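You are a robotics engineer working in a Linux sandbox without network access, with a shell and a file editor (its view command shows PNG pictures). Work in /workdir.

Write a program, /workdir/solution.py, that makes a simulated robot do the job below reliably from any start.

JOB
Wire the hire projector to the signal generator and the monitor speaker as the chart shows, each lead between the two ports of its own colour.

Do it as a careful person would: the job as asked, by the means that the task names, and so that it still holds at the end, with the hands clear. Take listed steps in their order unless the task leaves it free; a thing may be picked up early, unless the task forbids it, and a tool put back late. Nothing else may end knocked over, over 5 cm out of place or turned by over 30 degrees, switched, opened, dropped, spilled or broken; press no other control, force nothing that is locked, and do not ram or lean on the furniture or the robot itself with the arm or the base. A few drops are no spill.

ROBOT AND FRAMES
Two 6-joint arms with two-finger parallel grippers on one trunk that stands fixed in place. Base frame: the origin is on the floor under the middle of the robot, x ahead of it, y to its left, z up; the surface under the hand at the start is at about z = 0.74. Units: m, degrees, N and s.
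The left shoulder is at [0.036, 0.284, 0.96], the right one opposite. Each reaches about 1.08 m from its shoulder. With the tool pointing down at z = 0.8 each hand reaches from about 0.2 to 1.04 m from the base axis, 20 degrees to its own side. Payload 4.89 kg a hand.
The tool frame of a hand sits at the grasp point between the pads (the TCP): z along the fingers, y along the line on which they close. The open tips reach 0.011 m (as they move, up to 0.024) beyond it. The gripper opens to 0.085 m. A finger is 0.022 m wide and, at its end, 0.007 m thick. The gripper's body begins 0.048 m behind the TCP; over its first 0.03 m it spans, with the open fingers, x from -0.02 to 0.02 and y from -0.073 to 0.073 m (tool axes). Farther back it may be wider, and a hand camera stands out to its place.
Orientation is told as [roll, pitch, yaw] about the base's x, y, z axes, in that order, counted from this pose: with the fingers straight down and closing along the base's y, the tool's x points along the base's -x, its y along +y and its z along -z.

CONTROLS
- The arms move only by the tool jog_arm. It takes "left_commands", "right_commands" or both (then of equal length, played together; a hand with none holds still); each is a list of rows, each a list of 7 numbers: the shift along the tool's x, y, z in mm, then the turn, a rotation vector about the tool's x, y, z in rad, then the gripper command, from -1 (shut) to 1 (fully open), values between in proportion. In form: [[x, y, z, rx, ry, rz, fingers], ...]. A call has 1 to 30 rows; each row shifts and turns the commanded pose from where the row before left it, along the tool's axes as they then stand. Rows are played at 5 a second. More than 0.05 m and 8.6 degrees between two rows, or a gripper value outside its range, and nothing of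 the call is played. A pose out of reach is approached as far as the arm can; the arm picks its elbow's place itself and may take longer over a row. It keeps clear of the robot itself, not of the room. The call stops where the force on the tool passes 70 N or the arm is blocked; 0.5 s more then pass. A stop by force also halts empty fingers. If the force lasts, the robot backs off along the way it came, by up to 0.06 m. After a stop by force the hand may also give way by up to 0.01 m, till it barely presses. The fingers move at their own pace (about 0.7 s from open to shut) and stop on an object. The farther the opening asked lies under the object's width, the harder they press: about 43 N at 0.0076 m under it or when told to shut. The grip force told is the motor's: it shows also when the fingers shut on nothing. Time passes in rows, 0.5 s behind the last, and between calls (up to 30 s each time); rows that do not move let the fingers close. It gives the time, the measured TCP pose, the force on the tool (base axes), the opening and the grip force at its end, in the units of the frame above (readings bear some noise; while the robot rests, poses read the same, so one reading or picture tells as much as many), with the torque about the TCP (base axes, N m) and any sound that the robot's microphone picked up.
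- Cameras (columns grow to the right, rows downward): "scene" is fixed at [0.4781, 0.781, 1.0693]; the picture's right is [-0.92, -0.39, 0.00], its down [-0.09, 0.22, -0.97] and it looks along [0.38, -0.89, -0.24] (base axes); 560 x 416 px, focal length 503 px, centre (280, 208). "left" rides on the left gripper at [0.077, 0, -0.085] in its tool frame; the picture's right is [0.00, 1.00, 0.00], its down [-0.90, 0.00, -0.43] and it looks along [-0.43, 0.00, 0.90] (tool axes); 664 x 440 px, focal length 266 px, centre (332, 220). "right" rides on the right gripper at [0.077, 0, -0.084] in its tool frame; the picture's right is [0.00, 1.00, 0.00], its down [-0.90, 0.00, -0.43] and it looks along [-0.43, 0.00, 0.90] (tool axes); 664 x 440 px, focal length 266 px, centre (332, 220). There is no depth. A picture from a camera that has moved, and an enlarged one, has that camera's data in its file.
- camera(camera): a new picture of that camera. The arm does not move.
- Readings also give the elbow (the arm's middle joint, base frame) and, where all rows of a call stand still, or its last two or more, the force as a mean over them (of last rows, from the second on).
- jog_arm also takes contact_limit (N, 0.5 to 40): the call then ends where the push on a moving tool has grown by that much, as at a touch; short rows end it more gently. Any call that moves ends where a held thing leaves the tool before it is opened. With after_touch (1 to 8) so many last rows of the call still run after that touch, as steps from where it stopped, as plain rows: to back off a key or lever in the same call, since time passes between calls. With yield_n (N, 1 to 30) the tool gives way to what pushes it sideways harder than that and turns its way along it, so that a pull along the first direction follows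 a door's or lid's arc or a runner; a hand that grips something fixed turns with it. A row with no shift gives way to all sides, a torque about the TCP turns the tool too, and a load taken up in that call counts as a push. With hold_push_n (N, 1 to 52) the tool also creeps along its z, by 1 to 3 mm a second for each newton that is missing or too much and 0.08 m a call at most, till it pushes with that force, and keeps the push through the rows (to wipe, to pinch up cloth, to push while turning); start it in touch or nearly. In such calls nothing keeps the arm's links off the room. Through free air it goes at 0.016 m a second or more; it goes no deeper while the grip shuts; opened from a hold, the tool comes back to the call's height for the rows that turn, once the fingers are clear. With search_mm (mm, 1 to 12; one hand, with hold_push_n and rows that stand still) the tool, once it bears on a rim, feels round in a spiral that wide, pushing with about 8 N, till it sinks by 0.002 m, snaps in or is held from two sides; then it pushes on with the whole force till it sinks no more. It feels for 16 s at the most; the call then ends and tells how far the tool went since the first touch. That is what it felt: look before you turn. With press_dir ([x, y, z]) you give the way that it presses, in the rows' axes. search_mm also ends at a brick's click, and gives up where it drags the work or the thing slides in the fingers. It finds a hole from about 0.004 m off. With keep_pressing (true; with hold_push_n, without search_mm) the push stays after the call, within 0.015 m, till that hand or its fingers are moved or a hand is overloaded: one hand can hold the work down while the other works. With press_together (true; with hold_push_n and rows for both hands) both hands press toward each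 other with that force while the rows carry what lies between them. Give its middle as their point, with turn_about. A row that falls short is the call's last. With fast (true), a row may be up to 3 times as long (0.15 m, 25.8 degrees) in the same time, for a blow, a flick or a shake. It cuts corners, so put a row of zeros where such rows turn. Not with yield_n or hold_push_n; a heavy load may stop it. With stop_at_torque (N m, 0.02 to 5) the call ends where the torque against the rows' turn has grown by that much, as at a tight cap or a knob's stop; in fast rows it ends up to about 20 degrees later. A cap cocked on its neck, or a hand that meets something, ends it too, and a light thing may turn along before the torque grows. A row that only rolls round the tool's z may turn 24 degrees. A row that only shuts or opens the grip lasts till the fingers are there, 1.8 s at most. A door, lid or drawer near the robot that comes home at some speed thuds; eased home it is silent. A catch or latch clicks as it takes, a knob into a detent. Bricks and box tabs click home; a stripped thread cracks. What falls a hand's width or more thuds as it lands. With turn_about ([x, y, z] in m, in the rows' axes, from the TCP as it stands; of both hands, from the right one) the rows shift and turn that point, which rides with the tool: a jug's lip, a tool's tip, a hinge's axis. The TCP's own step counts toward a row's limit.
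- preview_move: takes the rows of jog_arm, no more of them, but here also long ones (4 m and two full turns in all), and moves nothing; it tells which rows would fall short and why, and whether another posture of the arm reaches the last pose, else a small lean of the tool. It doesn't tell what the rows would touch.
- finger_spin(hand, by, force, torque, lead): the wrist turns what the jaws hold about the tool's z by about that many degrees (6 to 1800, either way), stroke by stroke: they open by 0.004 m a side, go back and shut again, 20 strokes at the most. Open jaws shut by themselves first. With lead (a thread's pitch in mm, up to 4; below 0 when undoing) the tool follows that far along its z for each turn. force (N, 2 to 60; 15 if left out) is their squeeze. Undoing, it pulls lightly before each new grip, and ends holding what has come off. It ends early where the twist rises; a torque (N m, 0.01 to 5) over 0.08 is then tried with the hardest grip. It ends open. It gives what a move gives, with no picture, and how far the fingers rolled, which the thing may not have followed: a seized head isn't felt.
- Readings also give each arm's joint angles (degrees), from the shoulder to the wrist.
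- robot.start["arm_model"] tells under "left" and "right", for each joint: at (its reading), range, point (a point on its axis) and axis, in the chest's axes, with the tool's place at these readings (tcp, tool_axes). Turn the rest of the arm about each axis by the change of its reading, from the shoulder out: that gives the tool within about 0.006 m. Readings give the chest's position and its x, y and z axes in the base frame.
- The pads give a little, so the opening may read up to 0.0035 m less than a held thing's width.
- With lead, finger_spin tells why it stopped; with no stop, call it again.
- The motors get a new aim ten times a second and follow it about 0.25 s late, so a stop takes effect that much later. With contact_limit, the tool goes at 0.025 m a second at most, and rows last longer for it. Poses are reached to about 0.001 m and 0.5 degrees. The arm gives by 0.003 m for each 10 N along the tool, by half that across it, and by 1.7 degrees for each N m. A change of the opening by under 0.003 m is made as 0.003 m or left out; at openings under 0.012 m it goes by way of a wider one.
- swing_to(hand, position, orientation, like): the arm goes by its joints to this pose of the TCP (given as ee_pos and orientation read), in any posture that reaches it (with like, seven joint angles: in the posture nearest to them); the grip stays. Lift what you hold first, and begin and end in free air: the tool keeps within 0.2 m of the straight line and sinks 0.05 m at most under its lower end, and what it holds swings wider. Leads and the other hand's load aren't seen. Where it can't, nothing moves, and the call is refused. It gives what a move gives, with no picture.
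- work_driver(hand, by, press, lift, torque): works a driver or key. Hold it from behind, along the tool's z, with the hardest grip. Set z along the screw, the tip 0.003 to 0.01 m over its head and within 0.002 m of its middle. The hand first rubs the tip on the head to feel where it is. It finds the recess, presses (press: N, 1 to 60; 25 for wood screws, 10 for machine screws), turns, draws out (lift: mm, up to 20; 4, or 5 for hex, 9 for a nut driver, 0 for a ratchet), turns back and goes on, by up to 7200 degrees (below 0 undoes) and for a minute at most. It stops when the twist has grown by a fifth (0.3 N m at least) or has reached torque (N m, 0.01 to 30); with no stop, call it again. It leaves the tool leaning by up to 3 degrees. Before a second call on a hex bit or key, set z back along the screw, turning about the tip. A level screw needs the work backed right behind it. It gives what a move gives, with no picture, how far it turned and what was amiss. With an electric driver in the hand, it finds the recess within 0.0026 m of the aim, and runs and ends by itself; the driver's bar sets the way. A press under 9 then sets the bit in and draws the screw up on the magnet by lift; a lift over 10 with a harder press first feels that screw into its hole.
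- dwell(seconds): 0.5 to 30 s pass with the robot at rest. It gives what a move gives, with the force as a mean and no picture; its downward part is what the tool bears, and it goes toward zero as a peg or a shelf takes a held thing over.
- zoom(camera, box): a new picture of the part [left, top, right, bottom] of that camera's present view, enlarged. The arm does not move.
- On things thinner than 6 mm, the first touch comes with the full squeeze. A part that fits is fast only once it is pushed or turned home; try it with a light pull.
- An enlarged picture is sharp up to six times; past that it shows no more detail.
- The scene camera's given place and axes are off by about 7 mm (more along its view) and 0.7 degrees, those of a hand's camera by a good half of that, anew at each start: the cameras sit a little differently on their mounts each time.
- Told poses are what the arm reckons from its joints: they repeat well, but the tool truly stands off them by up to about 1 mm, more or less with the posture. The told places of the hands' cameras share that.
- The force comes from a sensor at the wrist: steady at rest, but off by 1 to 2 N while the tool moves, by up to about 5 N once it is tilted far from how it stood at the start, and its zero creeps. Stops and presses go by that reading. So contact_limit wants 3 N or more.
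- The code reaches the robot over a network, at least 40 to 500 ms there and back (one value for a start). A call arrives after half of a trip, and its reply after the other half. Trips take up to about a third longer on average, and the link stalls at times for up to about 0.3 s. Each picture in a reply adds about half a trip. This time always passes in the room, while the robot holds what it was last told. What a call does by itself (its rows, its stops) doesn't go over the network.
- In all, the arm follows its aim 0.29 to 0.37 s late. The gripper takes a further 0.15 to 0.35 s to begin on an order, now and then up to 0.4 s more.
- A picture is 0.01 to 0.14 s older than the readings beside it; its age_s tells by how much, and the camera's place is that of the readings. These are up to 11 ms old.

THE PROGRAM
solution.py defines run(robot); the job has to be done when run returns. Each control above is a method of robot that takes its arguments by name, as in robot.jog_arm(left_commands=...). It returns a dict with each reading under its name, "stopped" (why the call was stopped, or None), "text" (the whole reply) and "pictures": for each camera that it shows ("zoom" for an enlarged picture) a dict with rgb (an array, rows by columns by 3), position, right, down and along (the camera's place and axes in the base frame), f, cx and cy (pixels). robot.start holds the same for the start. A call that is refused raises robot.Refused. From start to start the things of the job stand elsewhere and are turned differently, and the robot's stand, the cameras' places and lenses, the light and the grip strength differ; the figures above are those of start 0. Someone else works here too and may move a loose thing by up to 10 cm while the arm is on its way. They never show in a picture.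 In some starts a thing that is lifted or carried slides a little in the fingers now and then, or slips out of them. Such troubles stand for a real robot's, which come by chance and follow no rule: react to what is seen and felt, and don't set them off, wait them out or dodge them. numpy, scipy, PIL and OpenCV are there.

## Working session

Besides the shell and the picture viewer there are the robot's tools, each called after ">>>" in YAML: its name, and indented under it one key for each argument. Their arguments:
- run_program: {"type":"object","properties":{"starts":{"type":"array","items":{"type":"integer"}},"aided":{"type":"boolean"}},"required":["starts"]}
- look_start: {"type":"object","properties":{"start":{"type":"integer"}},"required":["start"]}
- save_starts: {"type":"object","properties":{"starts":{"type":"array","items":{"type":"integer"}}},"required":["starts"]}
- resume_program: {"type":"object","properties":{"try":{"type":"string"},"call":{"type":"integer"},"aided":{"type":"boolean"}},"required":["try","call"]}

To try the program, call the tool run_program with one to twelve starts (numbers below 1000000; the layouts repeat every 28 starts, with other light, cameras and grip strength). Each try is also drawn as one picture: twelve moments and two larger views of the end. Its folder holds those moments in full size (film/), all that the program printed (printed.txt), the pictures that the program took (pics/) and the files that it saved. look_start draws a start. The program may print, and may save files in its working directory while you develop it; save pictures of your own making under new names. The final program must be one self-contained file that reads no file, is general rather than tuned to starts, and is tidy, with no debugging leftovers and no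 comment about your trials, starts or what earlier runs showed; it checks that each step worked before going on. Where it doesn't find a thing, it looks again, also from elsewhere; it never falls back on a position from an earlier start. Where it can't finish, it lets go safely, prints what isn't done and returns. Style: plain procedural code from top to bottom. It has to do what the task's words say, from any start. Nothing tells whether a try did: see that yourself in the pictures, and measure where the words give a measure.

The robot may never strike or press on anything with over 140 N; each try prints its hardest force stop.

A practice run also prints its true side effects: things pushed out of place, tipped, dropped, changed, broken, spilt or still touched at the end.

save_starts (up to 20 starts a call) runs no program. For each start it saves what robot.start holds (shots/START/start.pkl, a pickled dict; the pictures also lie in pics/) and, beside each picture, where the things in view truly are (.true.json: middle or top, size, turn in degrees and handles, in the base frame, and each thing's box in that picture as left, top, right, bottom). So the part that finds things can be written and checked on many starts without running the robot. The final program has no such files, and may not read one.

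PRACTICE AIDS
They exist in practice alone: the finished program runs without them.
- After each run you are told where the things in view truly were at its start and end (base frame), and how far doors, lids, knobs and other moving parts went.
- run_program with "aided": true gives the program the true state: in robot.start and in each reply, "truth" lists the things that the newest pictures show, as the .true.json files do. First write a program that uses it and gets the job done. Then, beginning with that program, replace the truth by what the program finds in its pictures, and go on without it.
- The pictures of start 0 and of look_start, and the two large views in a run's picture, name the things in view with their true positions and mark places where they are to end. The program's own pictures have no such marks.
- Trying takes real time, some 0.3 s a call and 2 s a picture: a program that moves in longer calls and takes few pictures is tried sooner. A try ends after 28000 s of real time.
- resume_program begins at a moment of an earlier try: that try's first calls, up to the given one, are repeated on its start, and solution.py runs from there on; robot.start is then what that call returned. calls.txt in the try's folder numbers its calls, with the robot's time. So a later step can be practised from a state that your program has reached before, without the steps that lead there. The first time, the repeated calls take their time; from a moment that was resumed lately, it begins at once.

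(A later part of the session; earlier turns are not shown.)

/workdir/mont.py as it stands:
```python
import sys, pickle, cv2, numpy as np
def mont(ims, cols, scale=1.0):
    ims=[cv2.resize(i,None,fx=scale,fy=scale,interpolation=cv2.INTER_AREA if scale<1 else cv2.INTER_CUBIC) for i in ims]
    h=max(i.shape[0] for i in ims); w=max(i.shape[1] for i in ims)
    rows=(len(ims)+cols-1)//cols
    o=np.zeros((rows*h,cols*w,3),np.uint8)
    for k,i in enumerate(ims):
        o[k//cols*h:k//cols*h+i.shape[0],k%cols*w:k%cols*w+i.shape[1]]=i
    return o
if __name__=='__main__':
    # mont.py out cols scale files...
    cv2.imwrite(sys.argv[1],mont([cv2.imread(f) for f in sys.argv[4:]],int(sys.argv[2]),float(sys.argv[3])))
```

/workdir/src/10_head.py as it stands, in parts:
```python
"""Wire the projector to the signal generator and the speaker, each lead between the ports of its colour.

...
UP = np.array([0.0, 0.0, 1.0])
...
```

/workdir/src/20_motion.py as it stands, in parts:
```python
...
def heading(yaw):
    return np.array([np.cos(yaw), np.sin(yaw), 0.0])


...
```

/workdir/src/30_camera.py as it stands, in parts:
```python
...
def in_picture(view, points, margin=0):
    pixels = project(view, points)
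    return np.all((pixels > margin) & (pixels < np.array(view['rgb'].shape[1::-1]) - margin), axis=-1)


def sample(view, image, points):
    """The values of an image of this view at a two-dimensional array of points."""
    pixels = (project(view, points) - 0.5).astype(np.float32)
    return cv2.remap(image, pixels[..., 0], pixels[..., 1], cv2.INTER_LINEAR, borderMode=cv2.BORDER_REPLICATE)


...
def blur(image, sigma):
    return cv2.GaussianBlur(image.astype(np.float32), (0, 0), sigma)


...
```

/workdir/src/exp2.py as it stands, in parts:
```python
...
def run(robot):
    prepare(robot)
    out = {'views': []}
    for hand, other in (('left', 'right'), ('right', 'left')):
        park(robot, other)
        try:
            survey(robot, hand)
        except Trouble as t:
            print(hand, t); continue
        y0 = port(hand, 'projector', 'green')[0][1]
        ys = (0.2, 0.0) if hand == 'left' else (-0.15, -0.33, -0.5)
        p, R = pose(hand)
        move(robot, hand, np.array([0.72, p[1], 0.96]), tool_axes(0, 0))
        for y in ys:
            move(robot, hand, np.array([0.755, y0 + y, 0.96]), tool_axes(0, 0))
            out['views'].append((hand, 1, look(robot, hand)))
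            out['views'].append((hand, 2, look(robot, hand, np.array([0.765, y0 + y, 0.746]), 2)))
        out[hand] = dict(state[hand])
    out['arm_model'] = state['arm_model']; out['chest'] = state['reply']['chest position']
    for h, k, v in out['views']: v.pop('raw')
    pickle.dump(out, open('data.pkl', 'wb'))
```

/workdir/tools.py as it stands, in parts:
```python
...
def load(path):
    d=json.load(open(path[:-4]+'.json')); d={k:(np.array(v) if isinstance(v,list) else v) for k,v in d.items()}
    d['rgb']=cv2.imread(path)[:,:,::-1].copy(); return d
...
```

>>> run_program:
  starts: [52,53,54,55]

```text
start 52: the program ran to its end; ended at 60 s after 51 calls; force stops 0; side effects: none; picture: runs/011_start52/film.png
truly, at the start (base frame, m): green lead middle [0.715, -0.017, 0.743]; green plug middle [0.822, 0.038, 0.746], turned -77.0 degrees; green plug middle [0.835, -0.02, 0.746], turned -77.0 degrees; blue lead middle [0.645, 0.302, 0.743]; blue plug middle [0.764, 0.314, 0.746], turned -98.0 degrees; blue plug middle [0.755, 0.255, 0.746], turned -98.0 degrees; red lead middle [0.691, -0.097, 0.744]; red plug middle [0.809, -0.084, 0.746], turned -91.0 degrees; red plug middle [0.804, -0.131, 0.746], turned -96.0 degrees; black lead middle [0.675, 0.135, 0.743]; black plug middle [0.784, 0.18, 0.746], turned -82.0 degrees; black plug middle [0.792, 0.12, 0.746], turned -82.0 degrees; white lead middle [0.673, -0.144, 0.744]; white plug middle [0.784, -0.186, 0.746], turned -123.0 degrees; white plug middle [0.752, -0.234, 0.746], turned -128.0 degrees; orange lead middle [0.625, -0.267, 0.743]
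truly, at the end (base frame, m): green lead middle [0.715, -0.017, 0.743]; green plug middle [0.822, 0.038, 0.746], turned -77.0 degrees; green plug middle [0.835, -0.02, 0.746], turned -77.0 degrees; blue lead middle [0.645, 0.302, 0.743]; blue plug middle [0.764, 0.314, 0.746], turned -98.0 degrees; blue plug middle [0.755, 0.255, 0.746], turned -98.0 degrees; red lead middle [0.691, -0.097, 0.744]; red plug middle [0.809, -0.084, 0.746], turned -91.0 degrees; red plug middle [0.804, -0.131, 0.746], turned -96.0 degrees; black lead middle [0.675, 0.135, 0.743]; black plug middle [0.784, 0.18, 0.746], turned -82.0 degrees; black plug middle [0.792, 0.12, 0.746], turned -82.0 degrees; white lead middle [0.673, -0.144, 0.744]; white plug middle [0.784, -0.186, 0.746], turned -123.0 degrees; white plug middle [0.752, -0.234, 0.746], turned -128.0 degrees; orange lead middle [0.625, -0.267, 0.743]

start 53: the program ran to its end; ended at 60 s after 51 calls; force stops 0; side effects: none; picture: runs/011_start53/film.png
truly, at the start (base frame, m): green lead middle [0.678, 0.078, 0.743]; green plug middle [0.785, 0.133, 0.746], turned -78.0 degrees; green plug middle [0.798, 0.074, 0.746], turned -78.0 degrees; blue lead middle [0.698, 0.368, 0.745]; blue plug middle [0.797, 0.409, 0.746], turned 119.0 degrees; blue plug middle [0.817, 0.36, 0.746], turned 82.0 degrees; red lead middle [0.711, -0.027, 0.743]; red plug middle [0.83, -0.014, 0.746], turned -98.0 degrees; red plug middle [0.822, -0.073, 0.746], turned -98.0 degrees; black lead middle [0.703, 0.276, 0.745]; black plug middle [0.81, 0.225, 0.746], turned 70.0 degrees; black plug middle [0.765, 0.194, 0.746], turned 28.0 degrees; white lead middle [0.691, -0.141, 0.743]; white plug middle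 [0.81, -0.149, 0.746], turned -109.0 degrees; white plug middle [0.791, -0.206, 0.746], turned -109.0 degrees; orange lead middle [0.703, -0.362, 0.743]
truly, at the end (base frame, m): green lead middle [0.678, 0.078, 0.743]; green plug middle [0.785, 0.133, 0.746], turned -78.0 degrees; green plug middle [0.798, 0.074, 0.746], turned -78.0 degrees; blue lead middle [0.698, 0.368, 0.745]; blue plug middle [0.797, 0.409, 0.746], turned 119.0 degrees; blue plug middle [0.817, 0.36, 0.746], turned 82.0 degrees; red lead middle [0.711, -0.027, 0.743]; red plug middle [0.83, -0.014, 0.746], turned -98.0 degrees; red plug middle [0.822, -0.073, 0.746], turned -98.0 degrees; black lead middle [0.703, 0.276, 0.745]; black plug middle [0.81, 0.225, 0.746], turned 70.0 degrees; black plug middle [0.765, 0.194, 0.746], turned 28.0 degrees; white lead middle [0.691, -0.141, 0.743]; white plug middle [0.81, -0.149, 0.746], turned -109.0 degrees; white plug middle [0.791, -0.206, 0.746], turned -109.0 degrees; orange lead middle [0.703, -0.362, 0.743]

start 54: the program ran to its end; ended at 52 s after 51 calls; force stops 0; side effects: none; picture: runs/011_start54/film.png
truly, at the start (base frame, m): green lead middle [0.716, 0.028, 0.748]; green plug middle [0.821, 0.079, 0.746], turned -77.0 degrees; green plug middle [0.835, 0.02, 0.746], turned -77.0 degrees; blue lead middle [0.711, 0.349, 0.743]; blue plug middle [0.821, 0.3, 0.746], turned -128.0 degrees; blue plug middle [0.784, 0.253, 0.746], turned -128.0 degrees; red lead middle [0.662, -0.101, 0.743]; red plug middle [0.769, -0.047, 0.746], turned -78.0 degrees; red plug middle [0.782, -0.106, 0.746], turned -78.0 degrees; black lead middle [0.633, 0.06, 0.743]; black plug middle [0.75, 0.075, 0.746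], turned -98.0 degrees; black plug middle [0.742, 0.016, 0.746], turned -98.0 degrees; white lead middle [0.671, -0.203, 0.743]; white plug middle [0.79, -0.19, 0.746], turned -98.0 degrees; white plug middle [0.782, -0.249, 0.746], turned -98.0 degrees; orange lead middle [0.642, -0.415, 0.743]
truly, at the end (base frame, m): green lead middle [0.716, 0.028, 0.748]; green plug middle [0.821, 0.079, 0.746], turned -77.0 degrees; green plug middle [0.835, 0.02, 0.746], turned -77.0 degrees; blue lead middle [0.711, 0.349, 0.743]; blue plug middle [0.821, 0.3, 0.746], turned -128.0 degrees; blue plug middle [0.784, 0.253, 0.746], turned -128.0 degrees; red lead middle [0.662, -0.101, 0.743]; red plug middle [0.769, -0.047, 0.746], turned -78.0 degrees; red plug middle [0.782, -0.106, 0.746], turned -78.0 degrees; black lead middle [0.633, 0.06, 0.743]; black plug middle [0.75, 0.075, 0.746], turned -98.0 degrees; black plug middle [0.742, 0.016, 0.746], turned -98.0 degrees; white lead middle [0.671, -0.203, 0.743]; white plug middle [0.79, -0.19, 0.746], turned -98.0 degrees; white plug middle [0.782, -0.249, 0.746], turned -98.0 degrees; orange lead middle [0.642, -0.415, 0.743]

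start 55: the program ran to its end; ended at 71 s after 51 calls; force stops 0; side effects: none; picture: runs/011_start55/film.png
truly, at the start (base frame, m): green lead middle [0.68, 0.111, 0.743]; green plug middle [0.798, 0.135, 0.746], turned -93.0 degrees; green plug middle [0.795, 0.075, 0.746], turned -93.0 degrees; blue lead middle [0.701, 0.302, 0.743]; blue plug middle [0.779, 0.393, 0.746], turned -55.0 degrees; blue plug middle [0.814, 0.344, 0.746], turned -55.0 degrees; red lead middle [0.691, -0.059, 0.743]; red plug middle [0.788, 0.012, 0.746], turned -68.0 degrees; red plug middle [0.81, -0.044, 0.746], turned -68.0 degrees; black lead middle [0.665, 0.207, 0.743]; black plug middle [0.779, 0.239, 0.746], turned -88.0 degrees; black plug middle [0.779, 0.179, 0.746], turned -90.0 degrees; white lead middle [0.67, -0.197, 0.743]; white plug middle [0.778, -0.144, 0.746], turned -78.0 degrees; white plug middle [0.79, -0.202, 0.746], turned -78.0 degrees; orange lead middle [0.643, -0.312, 0.743]
truly, at the end (base frame, m): green lead middle [0.68, 0.111, 0.743]; green plug middle [0.798, 0.135, 0.746], turned -93.0 degrees; green plug middle [0.795, 0.075, 0.746], turned -93.0 degrees; blue lead middle [0.701, 0.302, 0.743]; blue plug middle [0.779, 0.393, 0.746], turned -55.0 degrees; blue plug middle [0.814, 0.344, 0.746], turned -55.0 degrees; red lead middle [0.691, -0.059, 0.743]; red plug middle [0.788, 0.012, 0.746], turned -68.0 degrees; red plug middle [0.81, -0.044, 0.746], turned -68.0 degrees; black lead middle [0.665, 0.207, 0.743]; black plug middle [0.779, 0.239, 0.746], turned -88.0 degrees; black plug middle [0.779, 0.179, 0.746], turned -90.0 degrees; white lead middle [0.67, -0.197, 0.743]; white plug middle [0.778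, -0.144, 0.746], turned -78.0 degrees; white plug middle [0.79, -0.202, 0.746], turned -78.0 degrees; orange lead middle [0.643, -0.312, 0.743]
```

```bash
cd /workdir; for d in runs/009_* runs/01[01]_*; do echo $d $(cut -c1-40 $d/log.txt | grep survey | awk '{print $3,$4,$5}') $(cat $d/printed.txt | head -2); done
```

```text
runs/009_start28 left 46 0.05206 right 36 0.062
runs/009_start29 left 45 0.06949 right 35 0.05457
runs/009_start30 left 47 0.07103 right 37 0.08769
runs/009_start31 left 44 0.06381 right 40 0.03917
runs/009_start32 left 46 0.04929 right 38 0.06101
runs/009_start33 left 44 0.05238 right 37 0.05391
runs/009_start34 left 47 0.0641 right 38 0.04982
runs/009_start35 left 45 0.05735 right 37 0.04257
runs/009_start36 left 44 0.05736 right 41 0.04794
runs/009_start37 left 45 0.03056 right 40 0.03486
runs/009_start38 left 42 0.03373 right 38 0.06214
runs/009_start39 left 44 0.03103 right 40 0.04037
runs/010_start40 left 46 0.06312 right 35 0.0603
runs/010_start41 left 45 0.1049 right 37 0.086
runs/010_start42 left 44 0.04773 right 38 0.05391
runs/010_start43 left 46 0.03738 right 36 0.05308
runs/010_start44 left 47 0.06989 right 38 0.04279
runs/010_start45 left 43 0.05963 right 37 0.03067
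runs/010_start46 left 47 0.05247 right 37 0.06203
runs/010_start47 left 48 0.07484 right 40 0.06912
runs/010_start48 left 49 0.03967 right 41 0.04149
runs/010_start49 left 49 0.06184 right 36 0.06531
runs/010_start50 left 48 0.07403 right 40 0.05588
runs/010_start51 left 47 0.02629 right 37 0.04662
runs/011_start52 left 48 0.07984 right 37 0.0527
runs/011_start53 left 45 0.05618 right 38 0.1006
runs/011_start54 left 45 0.118 right 37 0.07029
runs/011_start55 left 49 0.03373 right 38 0.04871
```

```bash
cd /workdir; cat > lib.py <<'EOF'
import glob, pickle, sys, os
import numpy as np, cv2
from mont import mont
def source(*pats):
    g = {}
    text = ''.join(open(f).read() for p in pats for f in sorted(glob.glob('/workdir/src/' + p)))
    exec(compile(text, 'built', 'exec'), g)
    g['debug'] = lambda *a: None
    return g
def datasets():
    out = {}
    for d in glob.glob('/workdir/runs/009_*') + glob.glob('/workdir/runs/01[01]_*'):
        out[int(d.split('start')[1])] = d + '/data.pkl'
    return dict(sorted(out.items()))
EOF
cat > t_mosaic.py <<'EOF'
from lib import *
globals().update(source('[1-4]0_*.py'))
ims = []
for s, f in datasets().items():
    D = pickle.load(open(f, 'rb'))
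    g = D['left']['panels']['generator'][1]
    X, Y = np.meshgrid(np.arange(0.99, 0.58, -0.001), np.arange(g + 0.1, g - 0.86, -0.001), indexing='ij')
    P = np.stack([X, Y, X * 0 + 0.746], -1)
    out = np.zeros(P.shape, np.uint8); best = np.full(X.shape, 9.0)
    for h, k, v in D['views']:
        c = np.abs(Y - v['position'][1]) + (k == 1) * 1
        m = in_picture(v, P, 1) & (c < best)
        out[m] = sample(v, v['rgb'], P)[m]; best[m] = c[m]
    out = out[:, :, ::-1].copy()
    cv2.putText(out, '%d g=%.2f' % (s, g), (5, 400), 0, 0.8, (0, 255, 255), 2)
    ims.append(out)
for k in range(4): cv2.imwrite('v/m%d.png' % k, mont(ims[k * 8:k * 8 + 8], 2, 0.85))
EOF
python t_mosaic.py
```

```text
(no output)
```

View /workdir/v/m0.png

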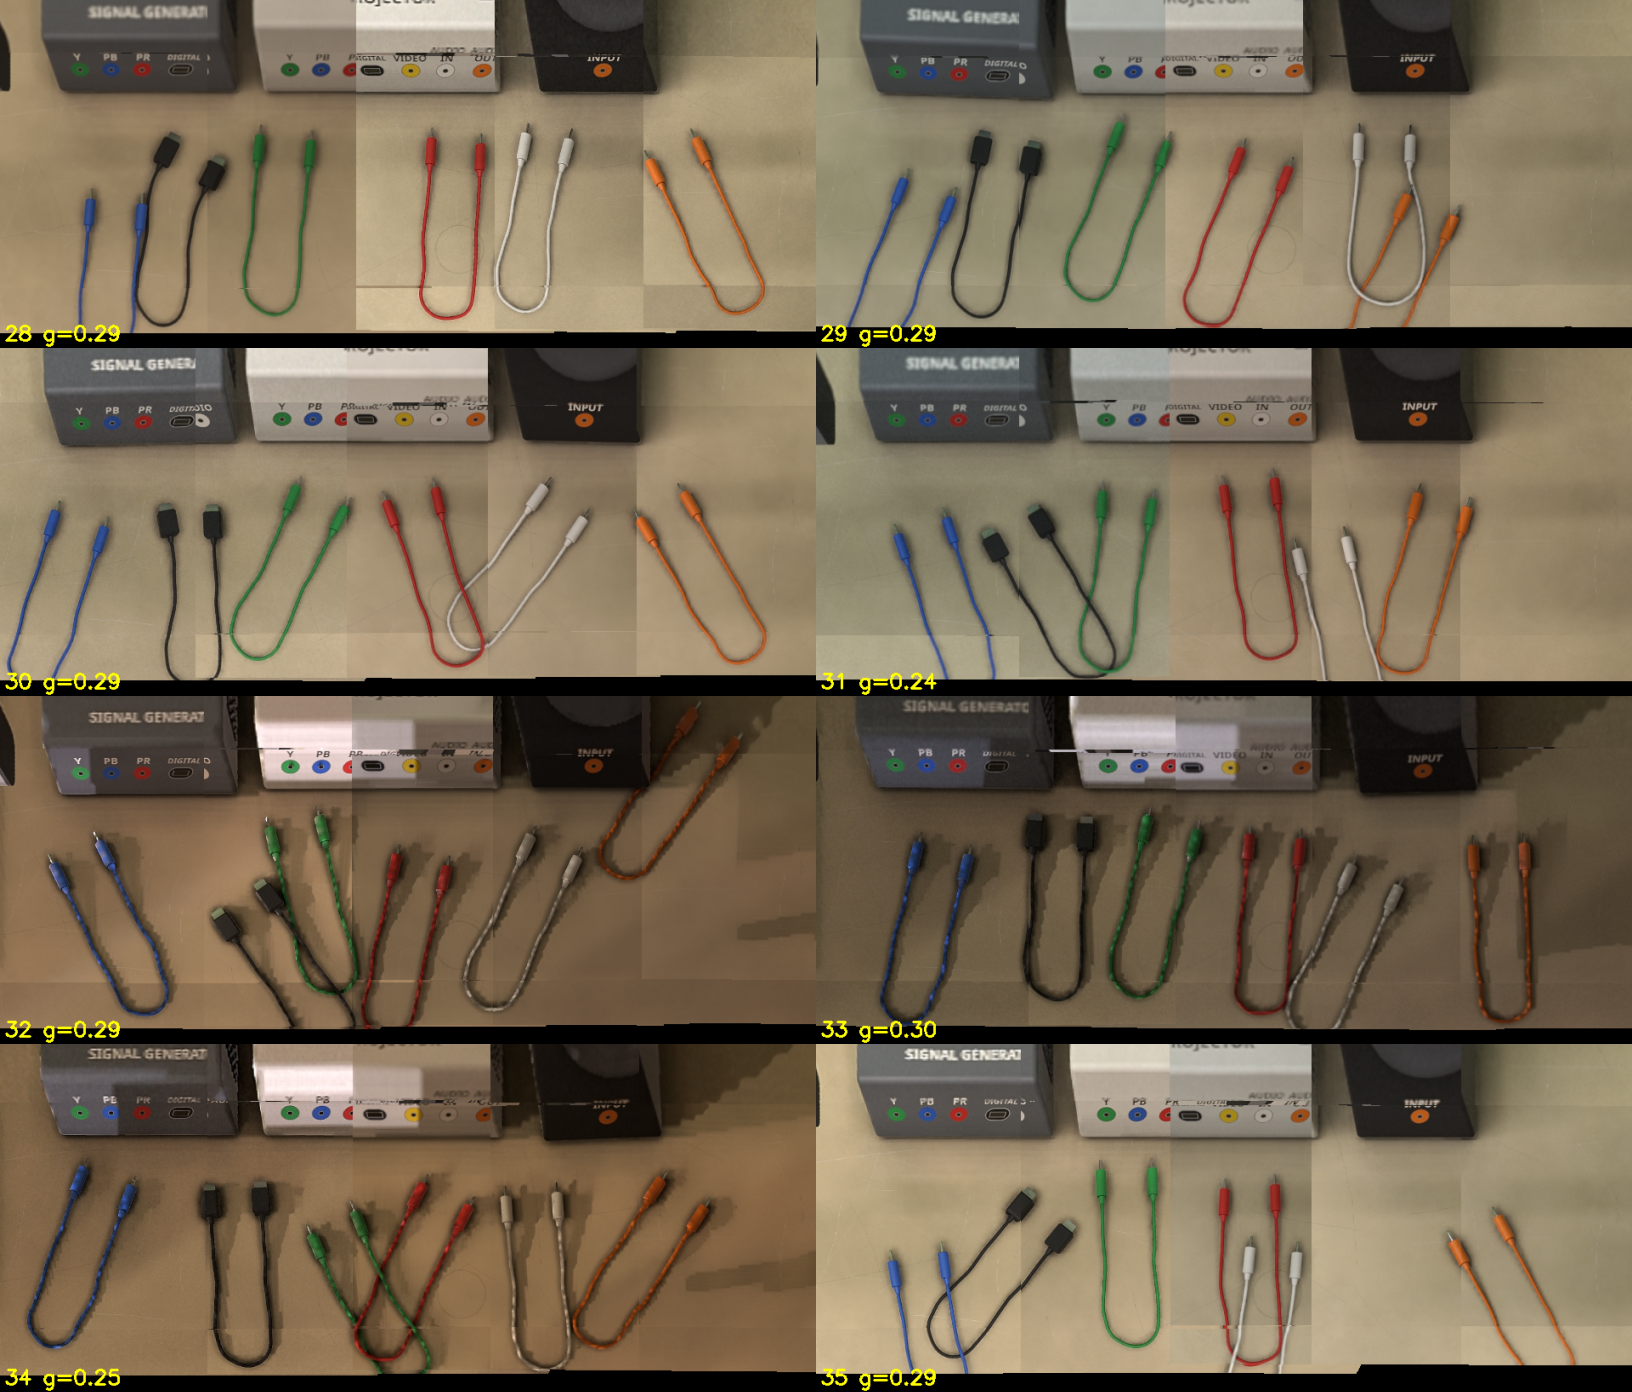

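View /workdir/v/m1.png

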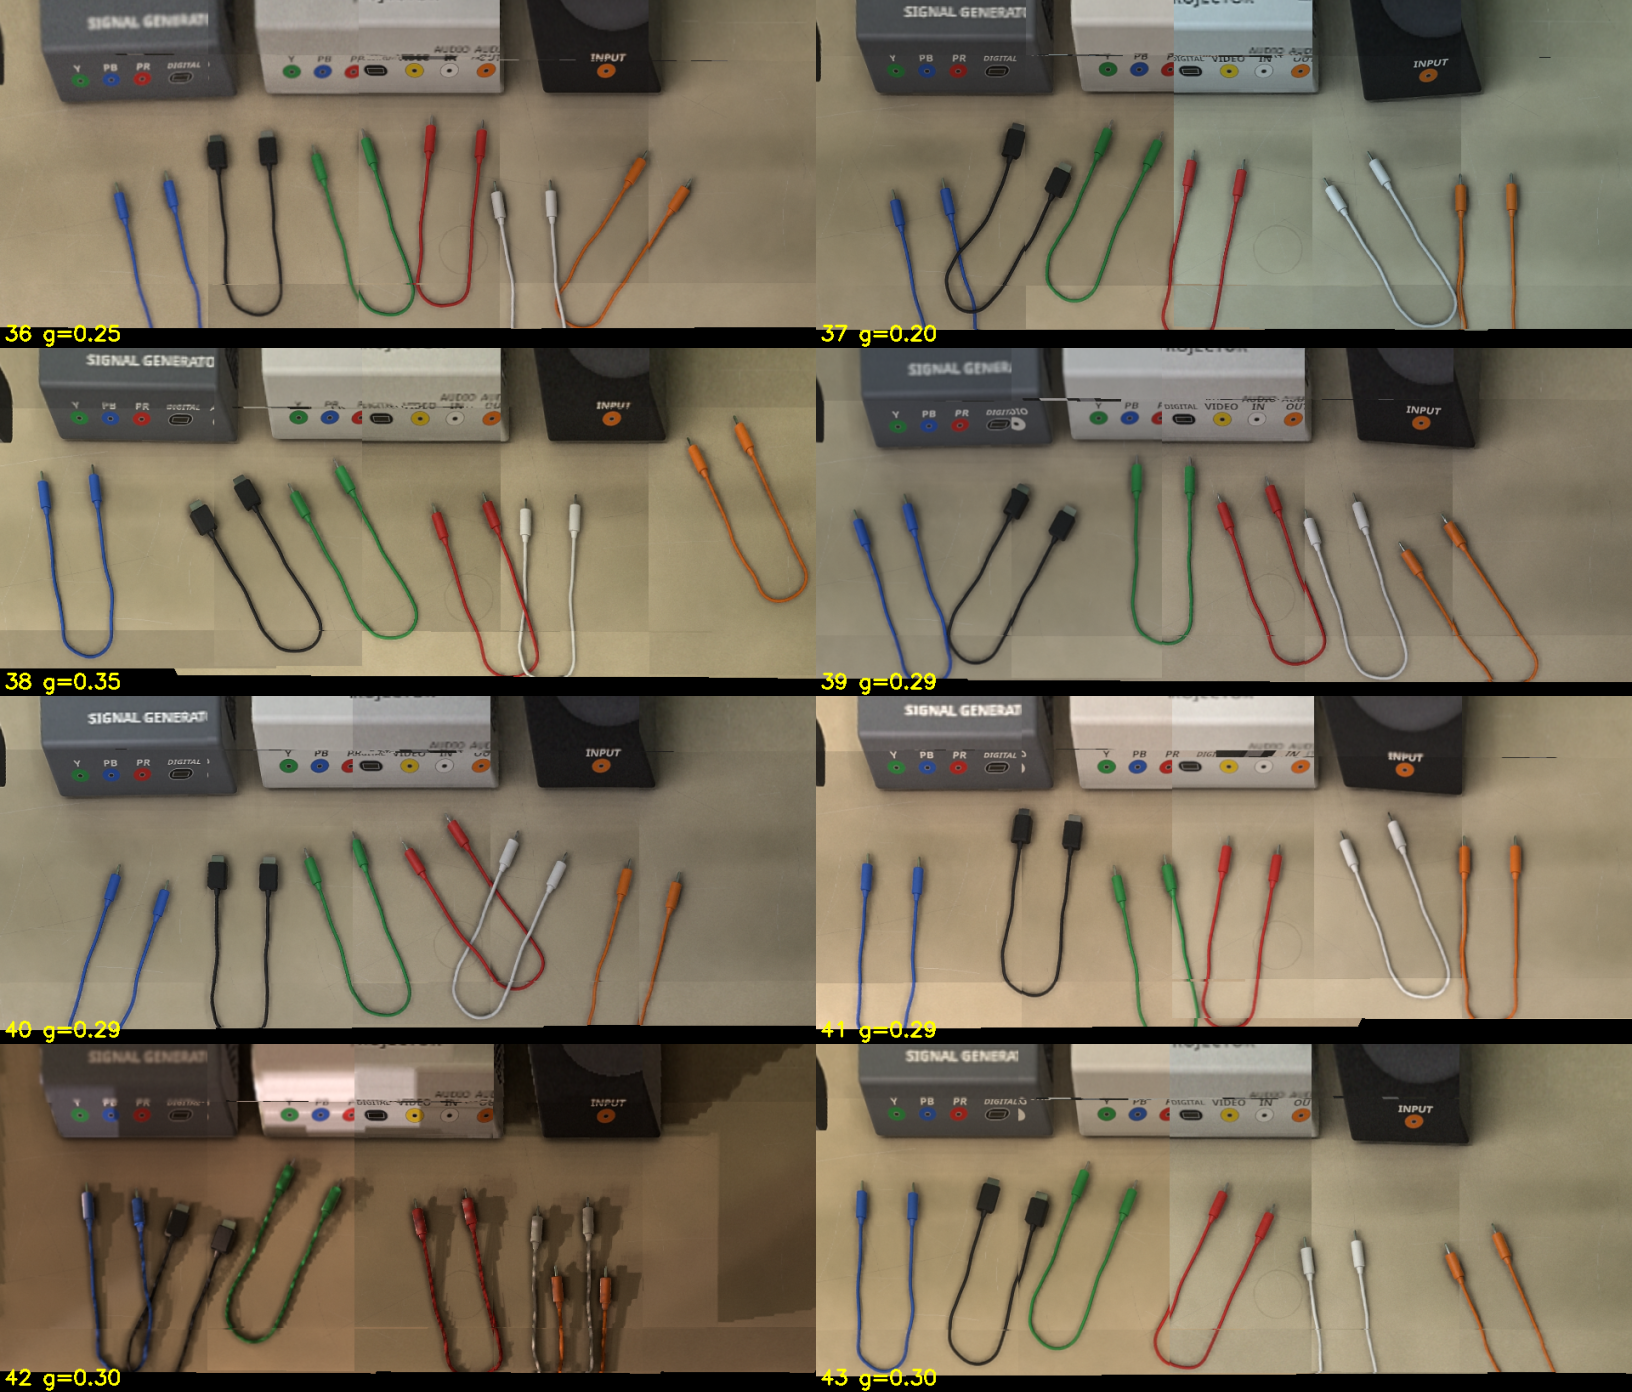

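View /workdir/v/m2.png

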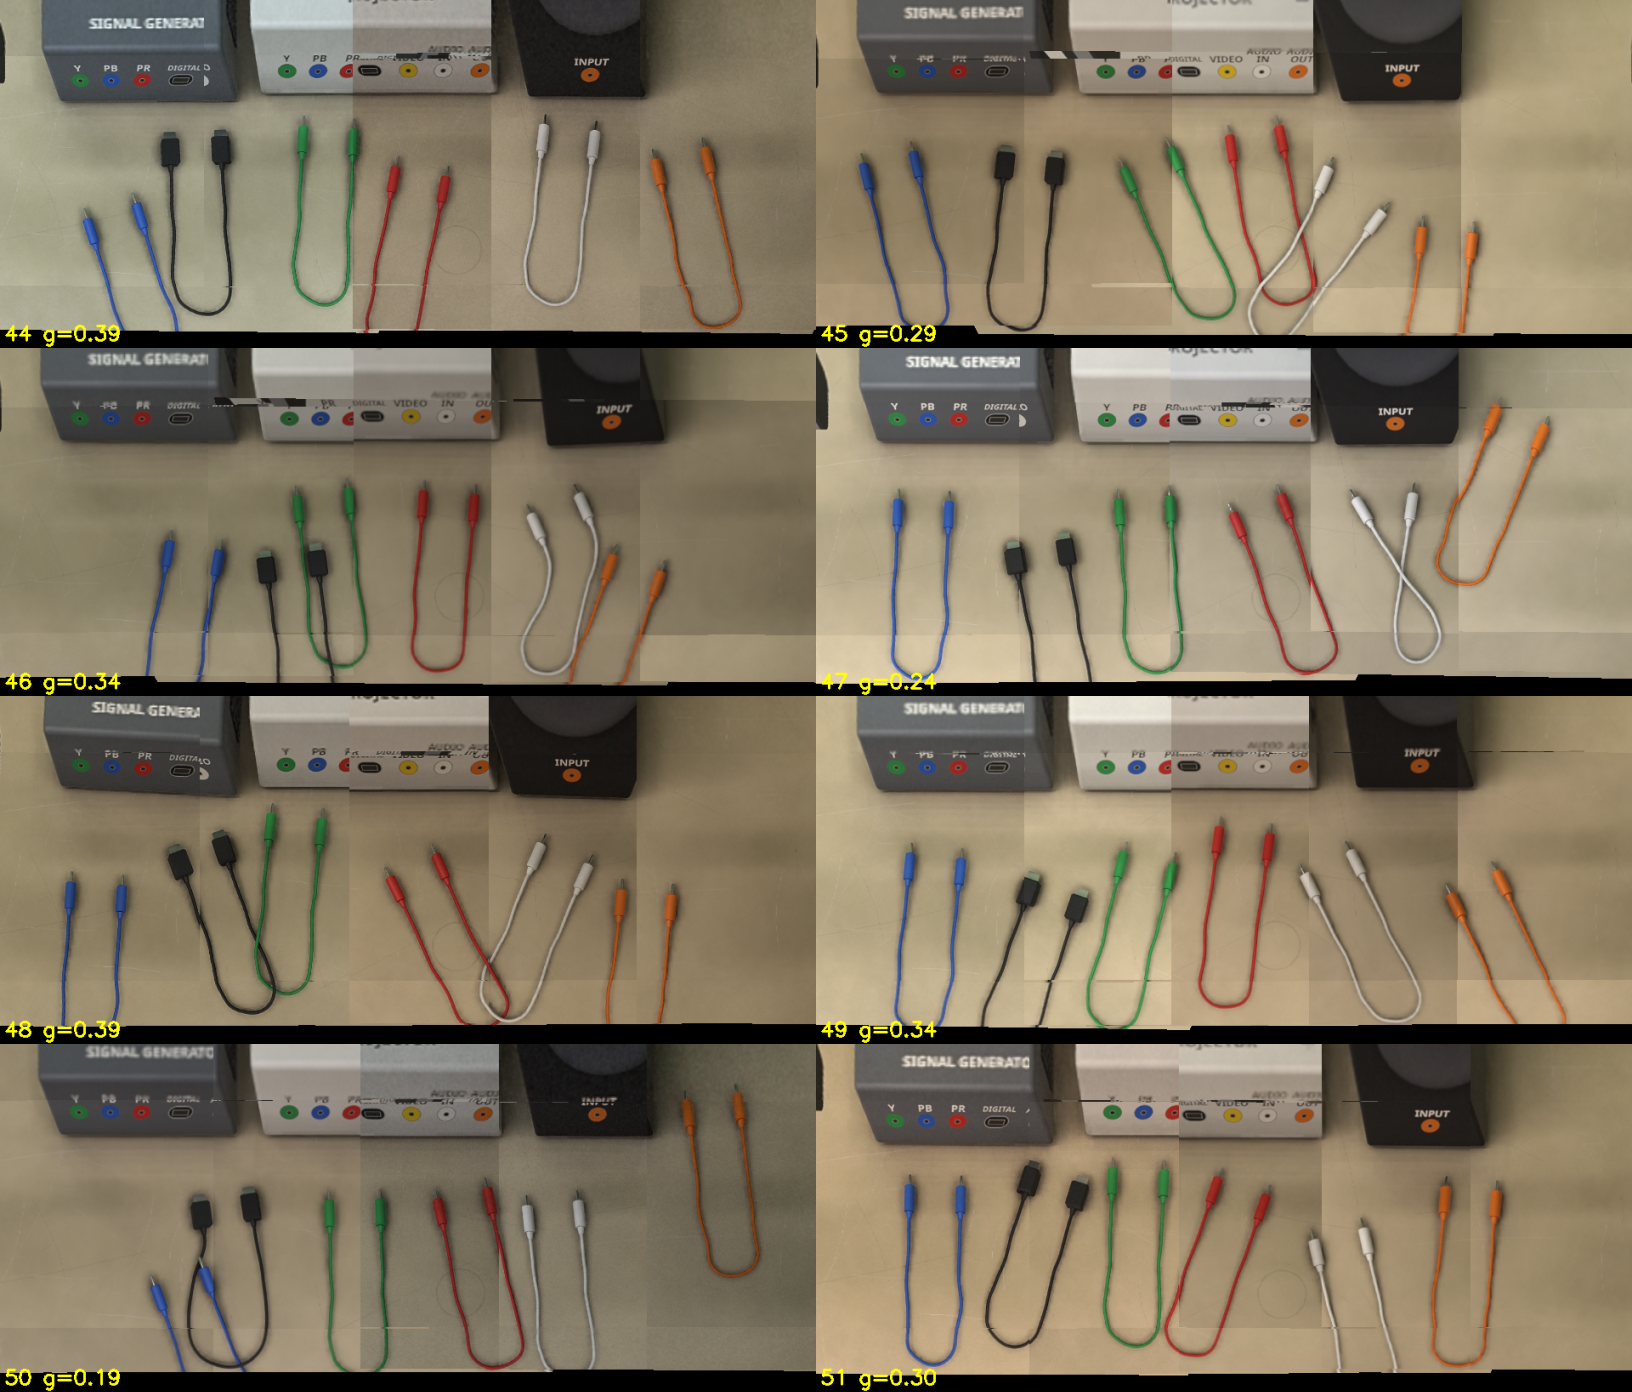

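View /workdir/v/m3.png

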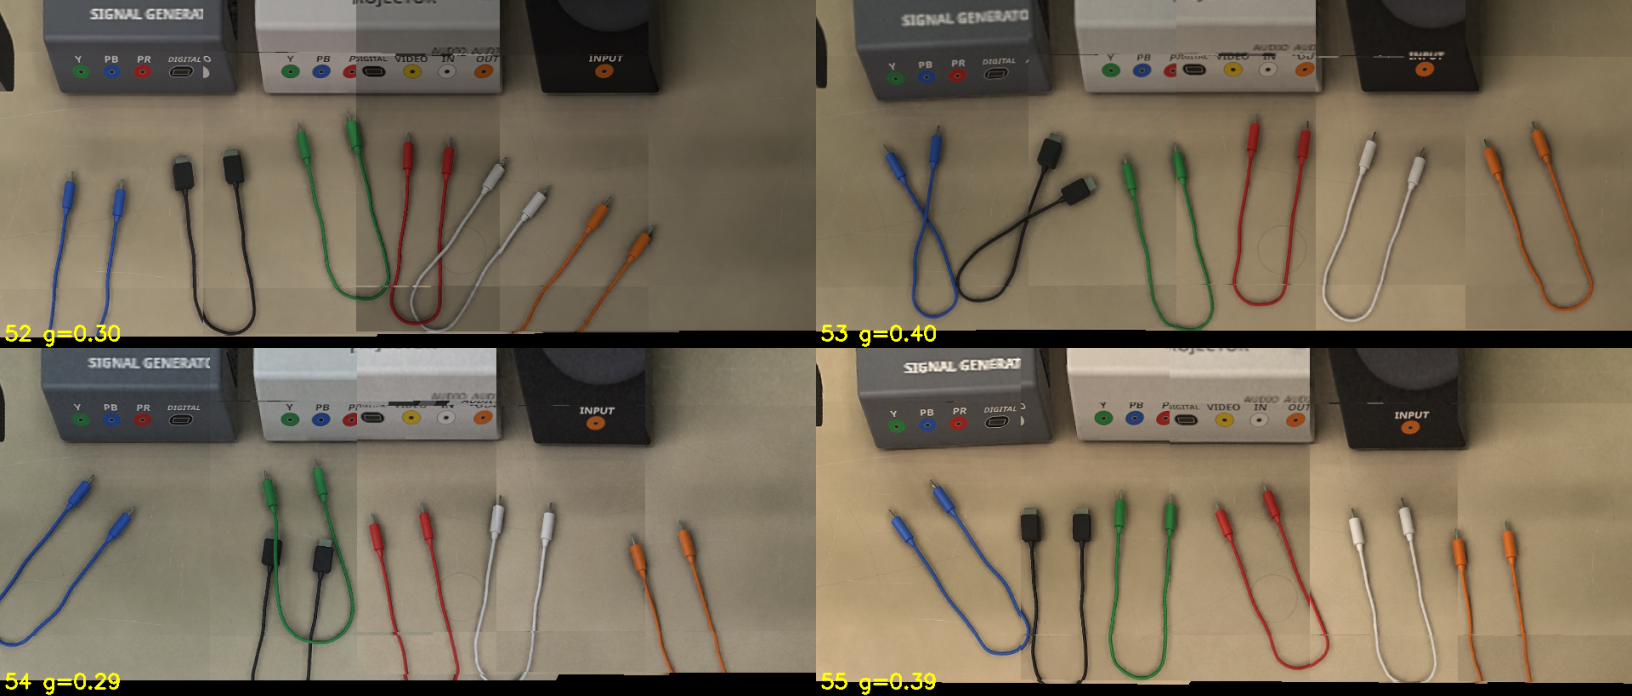

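```bash
cd /workdir; cat > t_col.py <<'EOF'
from lib import *
import json
globals().update(source('[1-4]0_*.py'))
def truth(s):
    out = {}
    for f in glob.glob('shots/%d/pics/*.true.json' % (s % 28)):
        for t in json.load(open(f))['things']:
            if 'plug' in t['name']:
                yaw = t['yaw'] + 90 if t['yaw'] < 0 else t['yaw'] - 90
                out[(t['name'].split()[0], round(t['centre'][1], 3))] = (np.array(t['centre']), np.radians(yaw))
    return [(k[0],) + v for k, v in out.items()]
if __name__ == '__main__':
  pts = {c: [] for c in ('green', 'blue', 'red', 'black', 'white', 'table')}
  for s, f in datasets().items():
    D = pickle.load(open(f, 'rb'))
    for h, k, v in D['views']:
        if k != 2: continue
        X, Y = np.meshgrid(np.arange(0.86, 0.66, -0.001), v['position'][1] + np.arange(0.17, -0.17, -0.001), indexing='ij')
        P = np.stack([X, Y, X * 0 + 0.746], -1)
        m = sample(v, blur(v['rgb'], 0.8), P)
        T = cv2.medianBlur(m.astype(np.uint8), 71).astype(np.float32)
        d = np.log(m + 8) - np.log(T + 8)
        F = np.stack([d.mean(2), d[..., 0] - d[..., 1], d[..., 2] - d[..., 1]], -1)
        free = np.ones(X.shape, bool)
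        for c, p, yaw in truth(s):
            e = heading(yaw); n = np.cross(UP, e); a = (P - p) @ e + 0.001; b = (P - p) @ n
            body = (abs(a) < 0.013) & (abs(b) < (0.009 if c == 'black' else 0.005))
            if body.sum() > 200: pts[c].append(F[body][::5])
            free &= ~((abs(a + 0.1) < 0.13) & (abs(b) < 0.013))
        if h == 'left': pts['table'].append(F[free & (X > 0.75)][::20])
  img = np.full((700, 1400, 3), 128, np.uint8)
  col = dict(green=(0, 160, 0), blue=(255, 0, 0), red=(0, 0, 255), black=(0, 0, 0), white=(255, 255, 255), table=(0, 200, 255))
  for c in ('table', 'green', 'blue', 'red', 'black', 'white'):
    A = np.concatenate(pts[c]); print(c, len(A)); print(np.percentile(A, [0.2, 2, 10, 50, 90, 98, 99.8], axis=0).T.round(2))
    for b, u, v in A:
        cv2.circle(img, (int(300 + u * 220), int(400 - v * 300)), 0, col[c])
        cv2.circle(img, (int(1000 + (v - 0.5 * u) * 500), int(200 - b * 220)), 0, col[c])
  cv2.imwrite('v/a.png', img)
EOF
python t_col.py
```

```text
table 81037
[[-0.46 -0.12 -0.02  0.01  0.05  0.12  0.27]
 [-0.04 -0.02 -0.01 -0.    0.01  0.02  0.05]
 [-0.09 -0.03 -0.01 -0.    0.01  0.02  0.05]]
green 5677
[[-1.   -0.93 -0.77 -0.57 -0.41 -0.14  0.07]
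 [-1.03 -0.99 -0.97 -0.92 -0.68 -0.39 -0.2 ]
 [-0.48 -0.46 -0.43 -0.4  -0.3  -0.17 -0.04]]
blue 3243
[[-0.89 -0.79 -0.65 -0.43 -0.27  0.15  0.37]
 [-0.66 -0.61 -0.57 -0.52 -0.37 -0.23 -0.11]
 [ 0.32  0.51  0.65  0.77  0.81  0.82  0.88]]
red 6139
[[-1.1  -1.01 -0.85 -0.61 -0.42 -0.13  0.33]
 [ 0.24  0.48  0.8   1.04  1.11  1.14  1.16]
 [-0.04 -0.    0.03  0.09  0.14  0.18  0.22]]
black 10120
[[-1.5  -1.37 -1.22 -1.12 -0.9  -0.56 -0.26]
 [-0.76 -0.14 -0.12 -0.09 -0.06 -0.02  0.04]
 [-0.29  0.06  0.14  0.17  0.2   0.22  0.27]]
white 5582
[[-0.28 -0.13  0.05  0.31  0.41  0.51  0.61]
 [-0.11 -0.1  -0.08 -0.07 -0.05 -0.03 -0.01]
 [ 0.05  0.08  0.11  0.15  0.17  0.18  0.2 ]]
```

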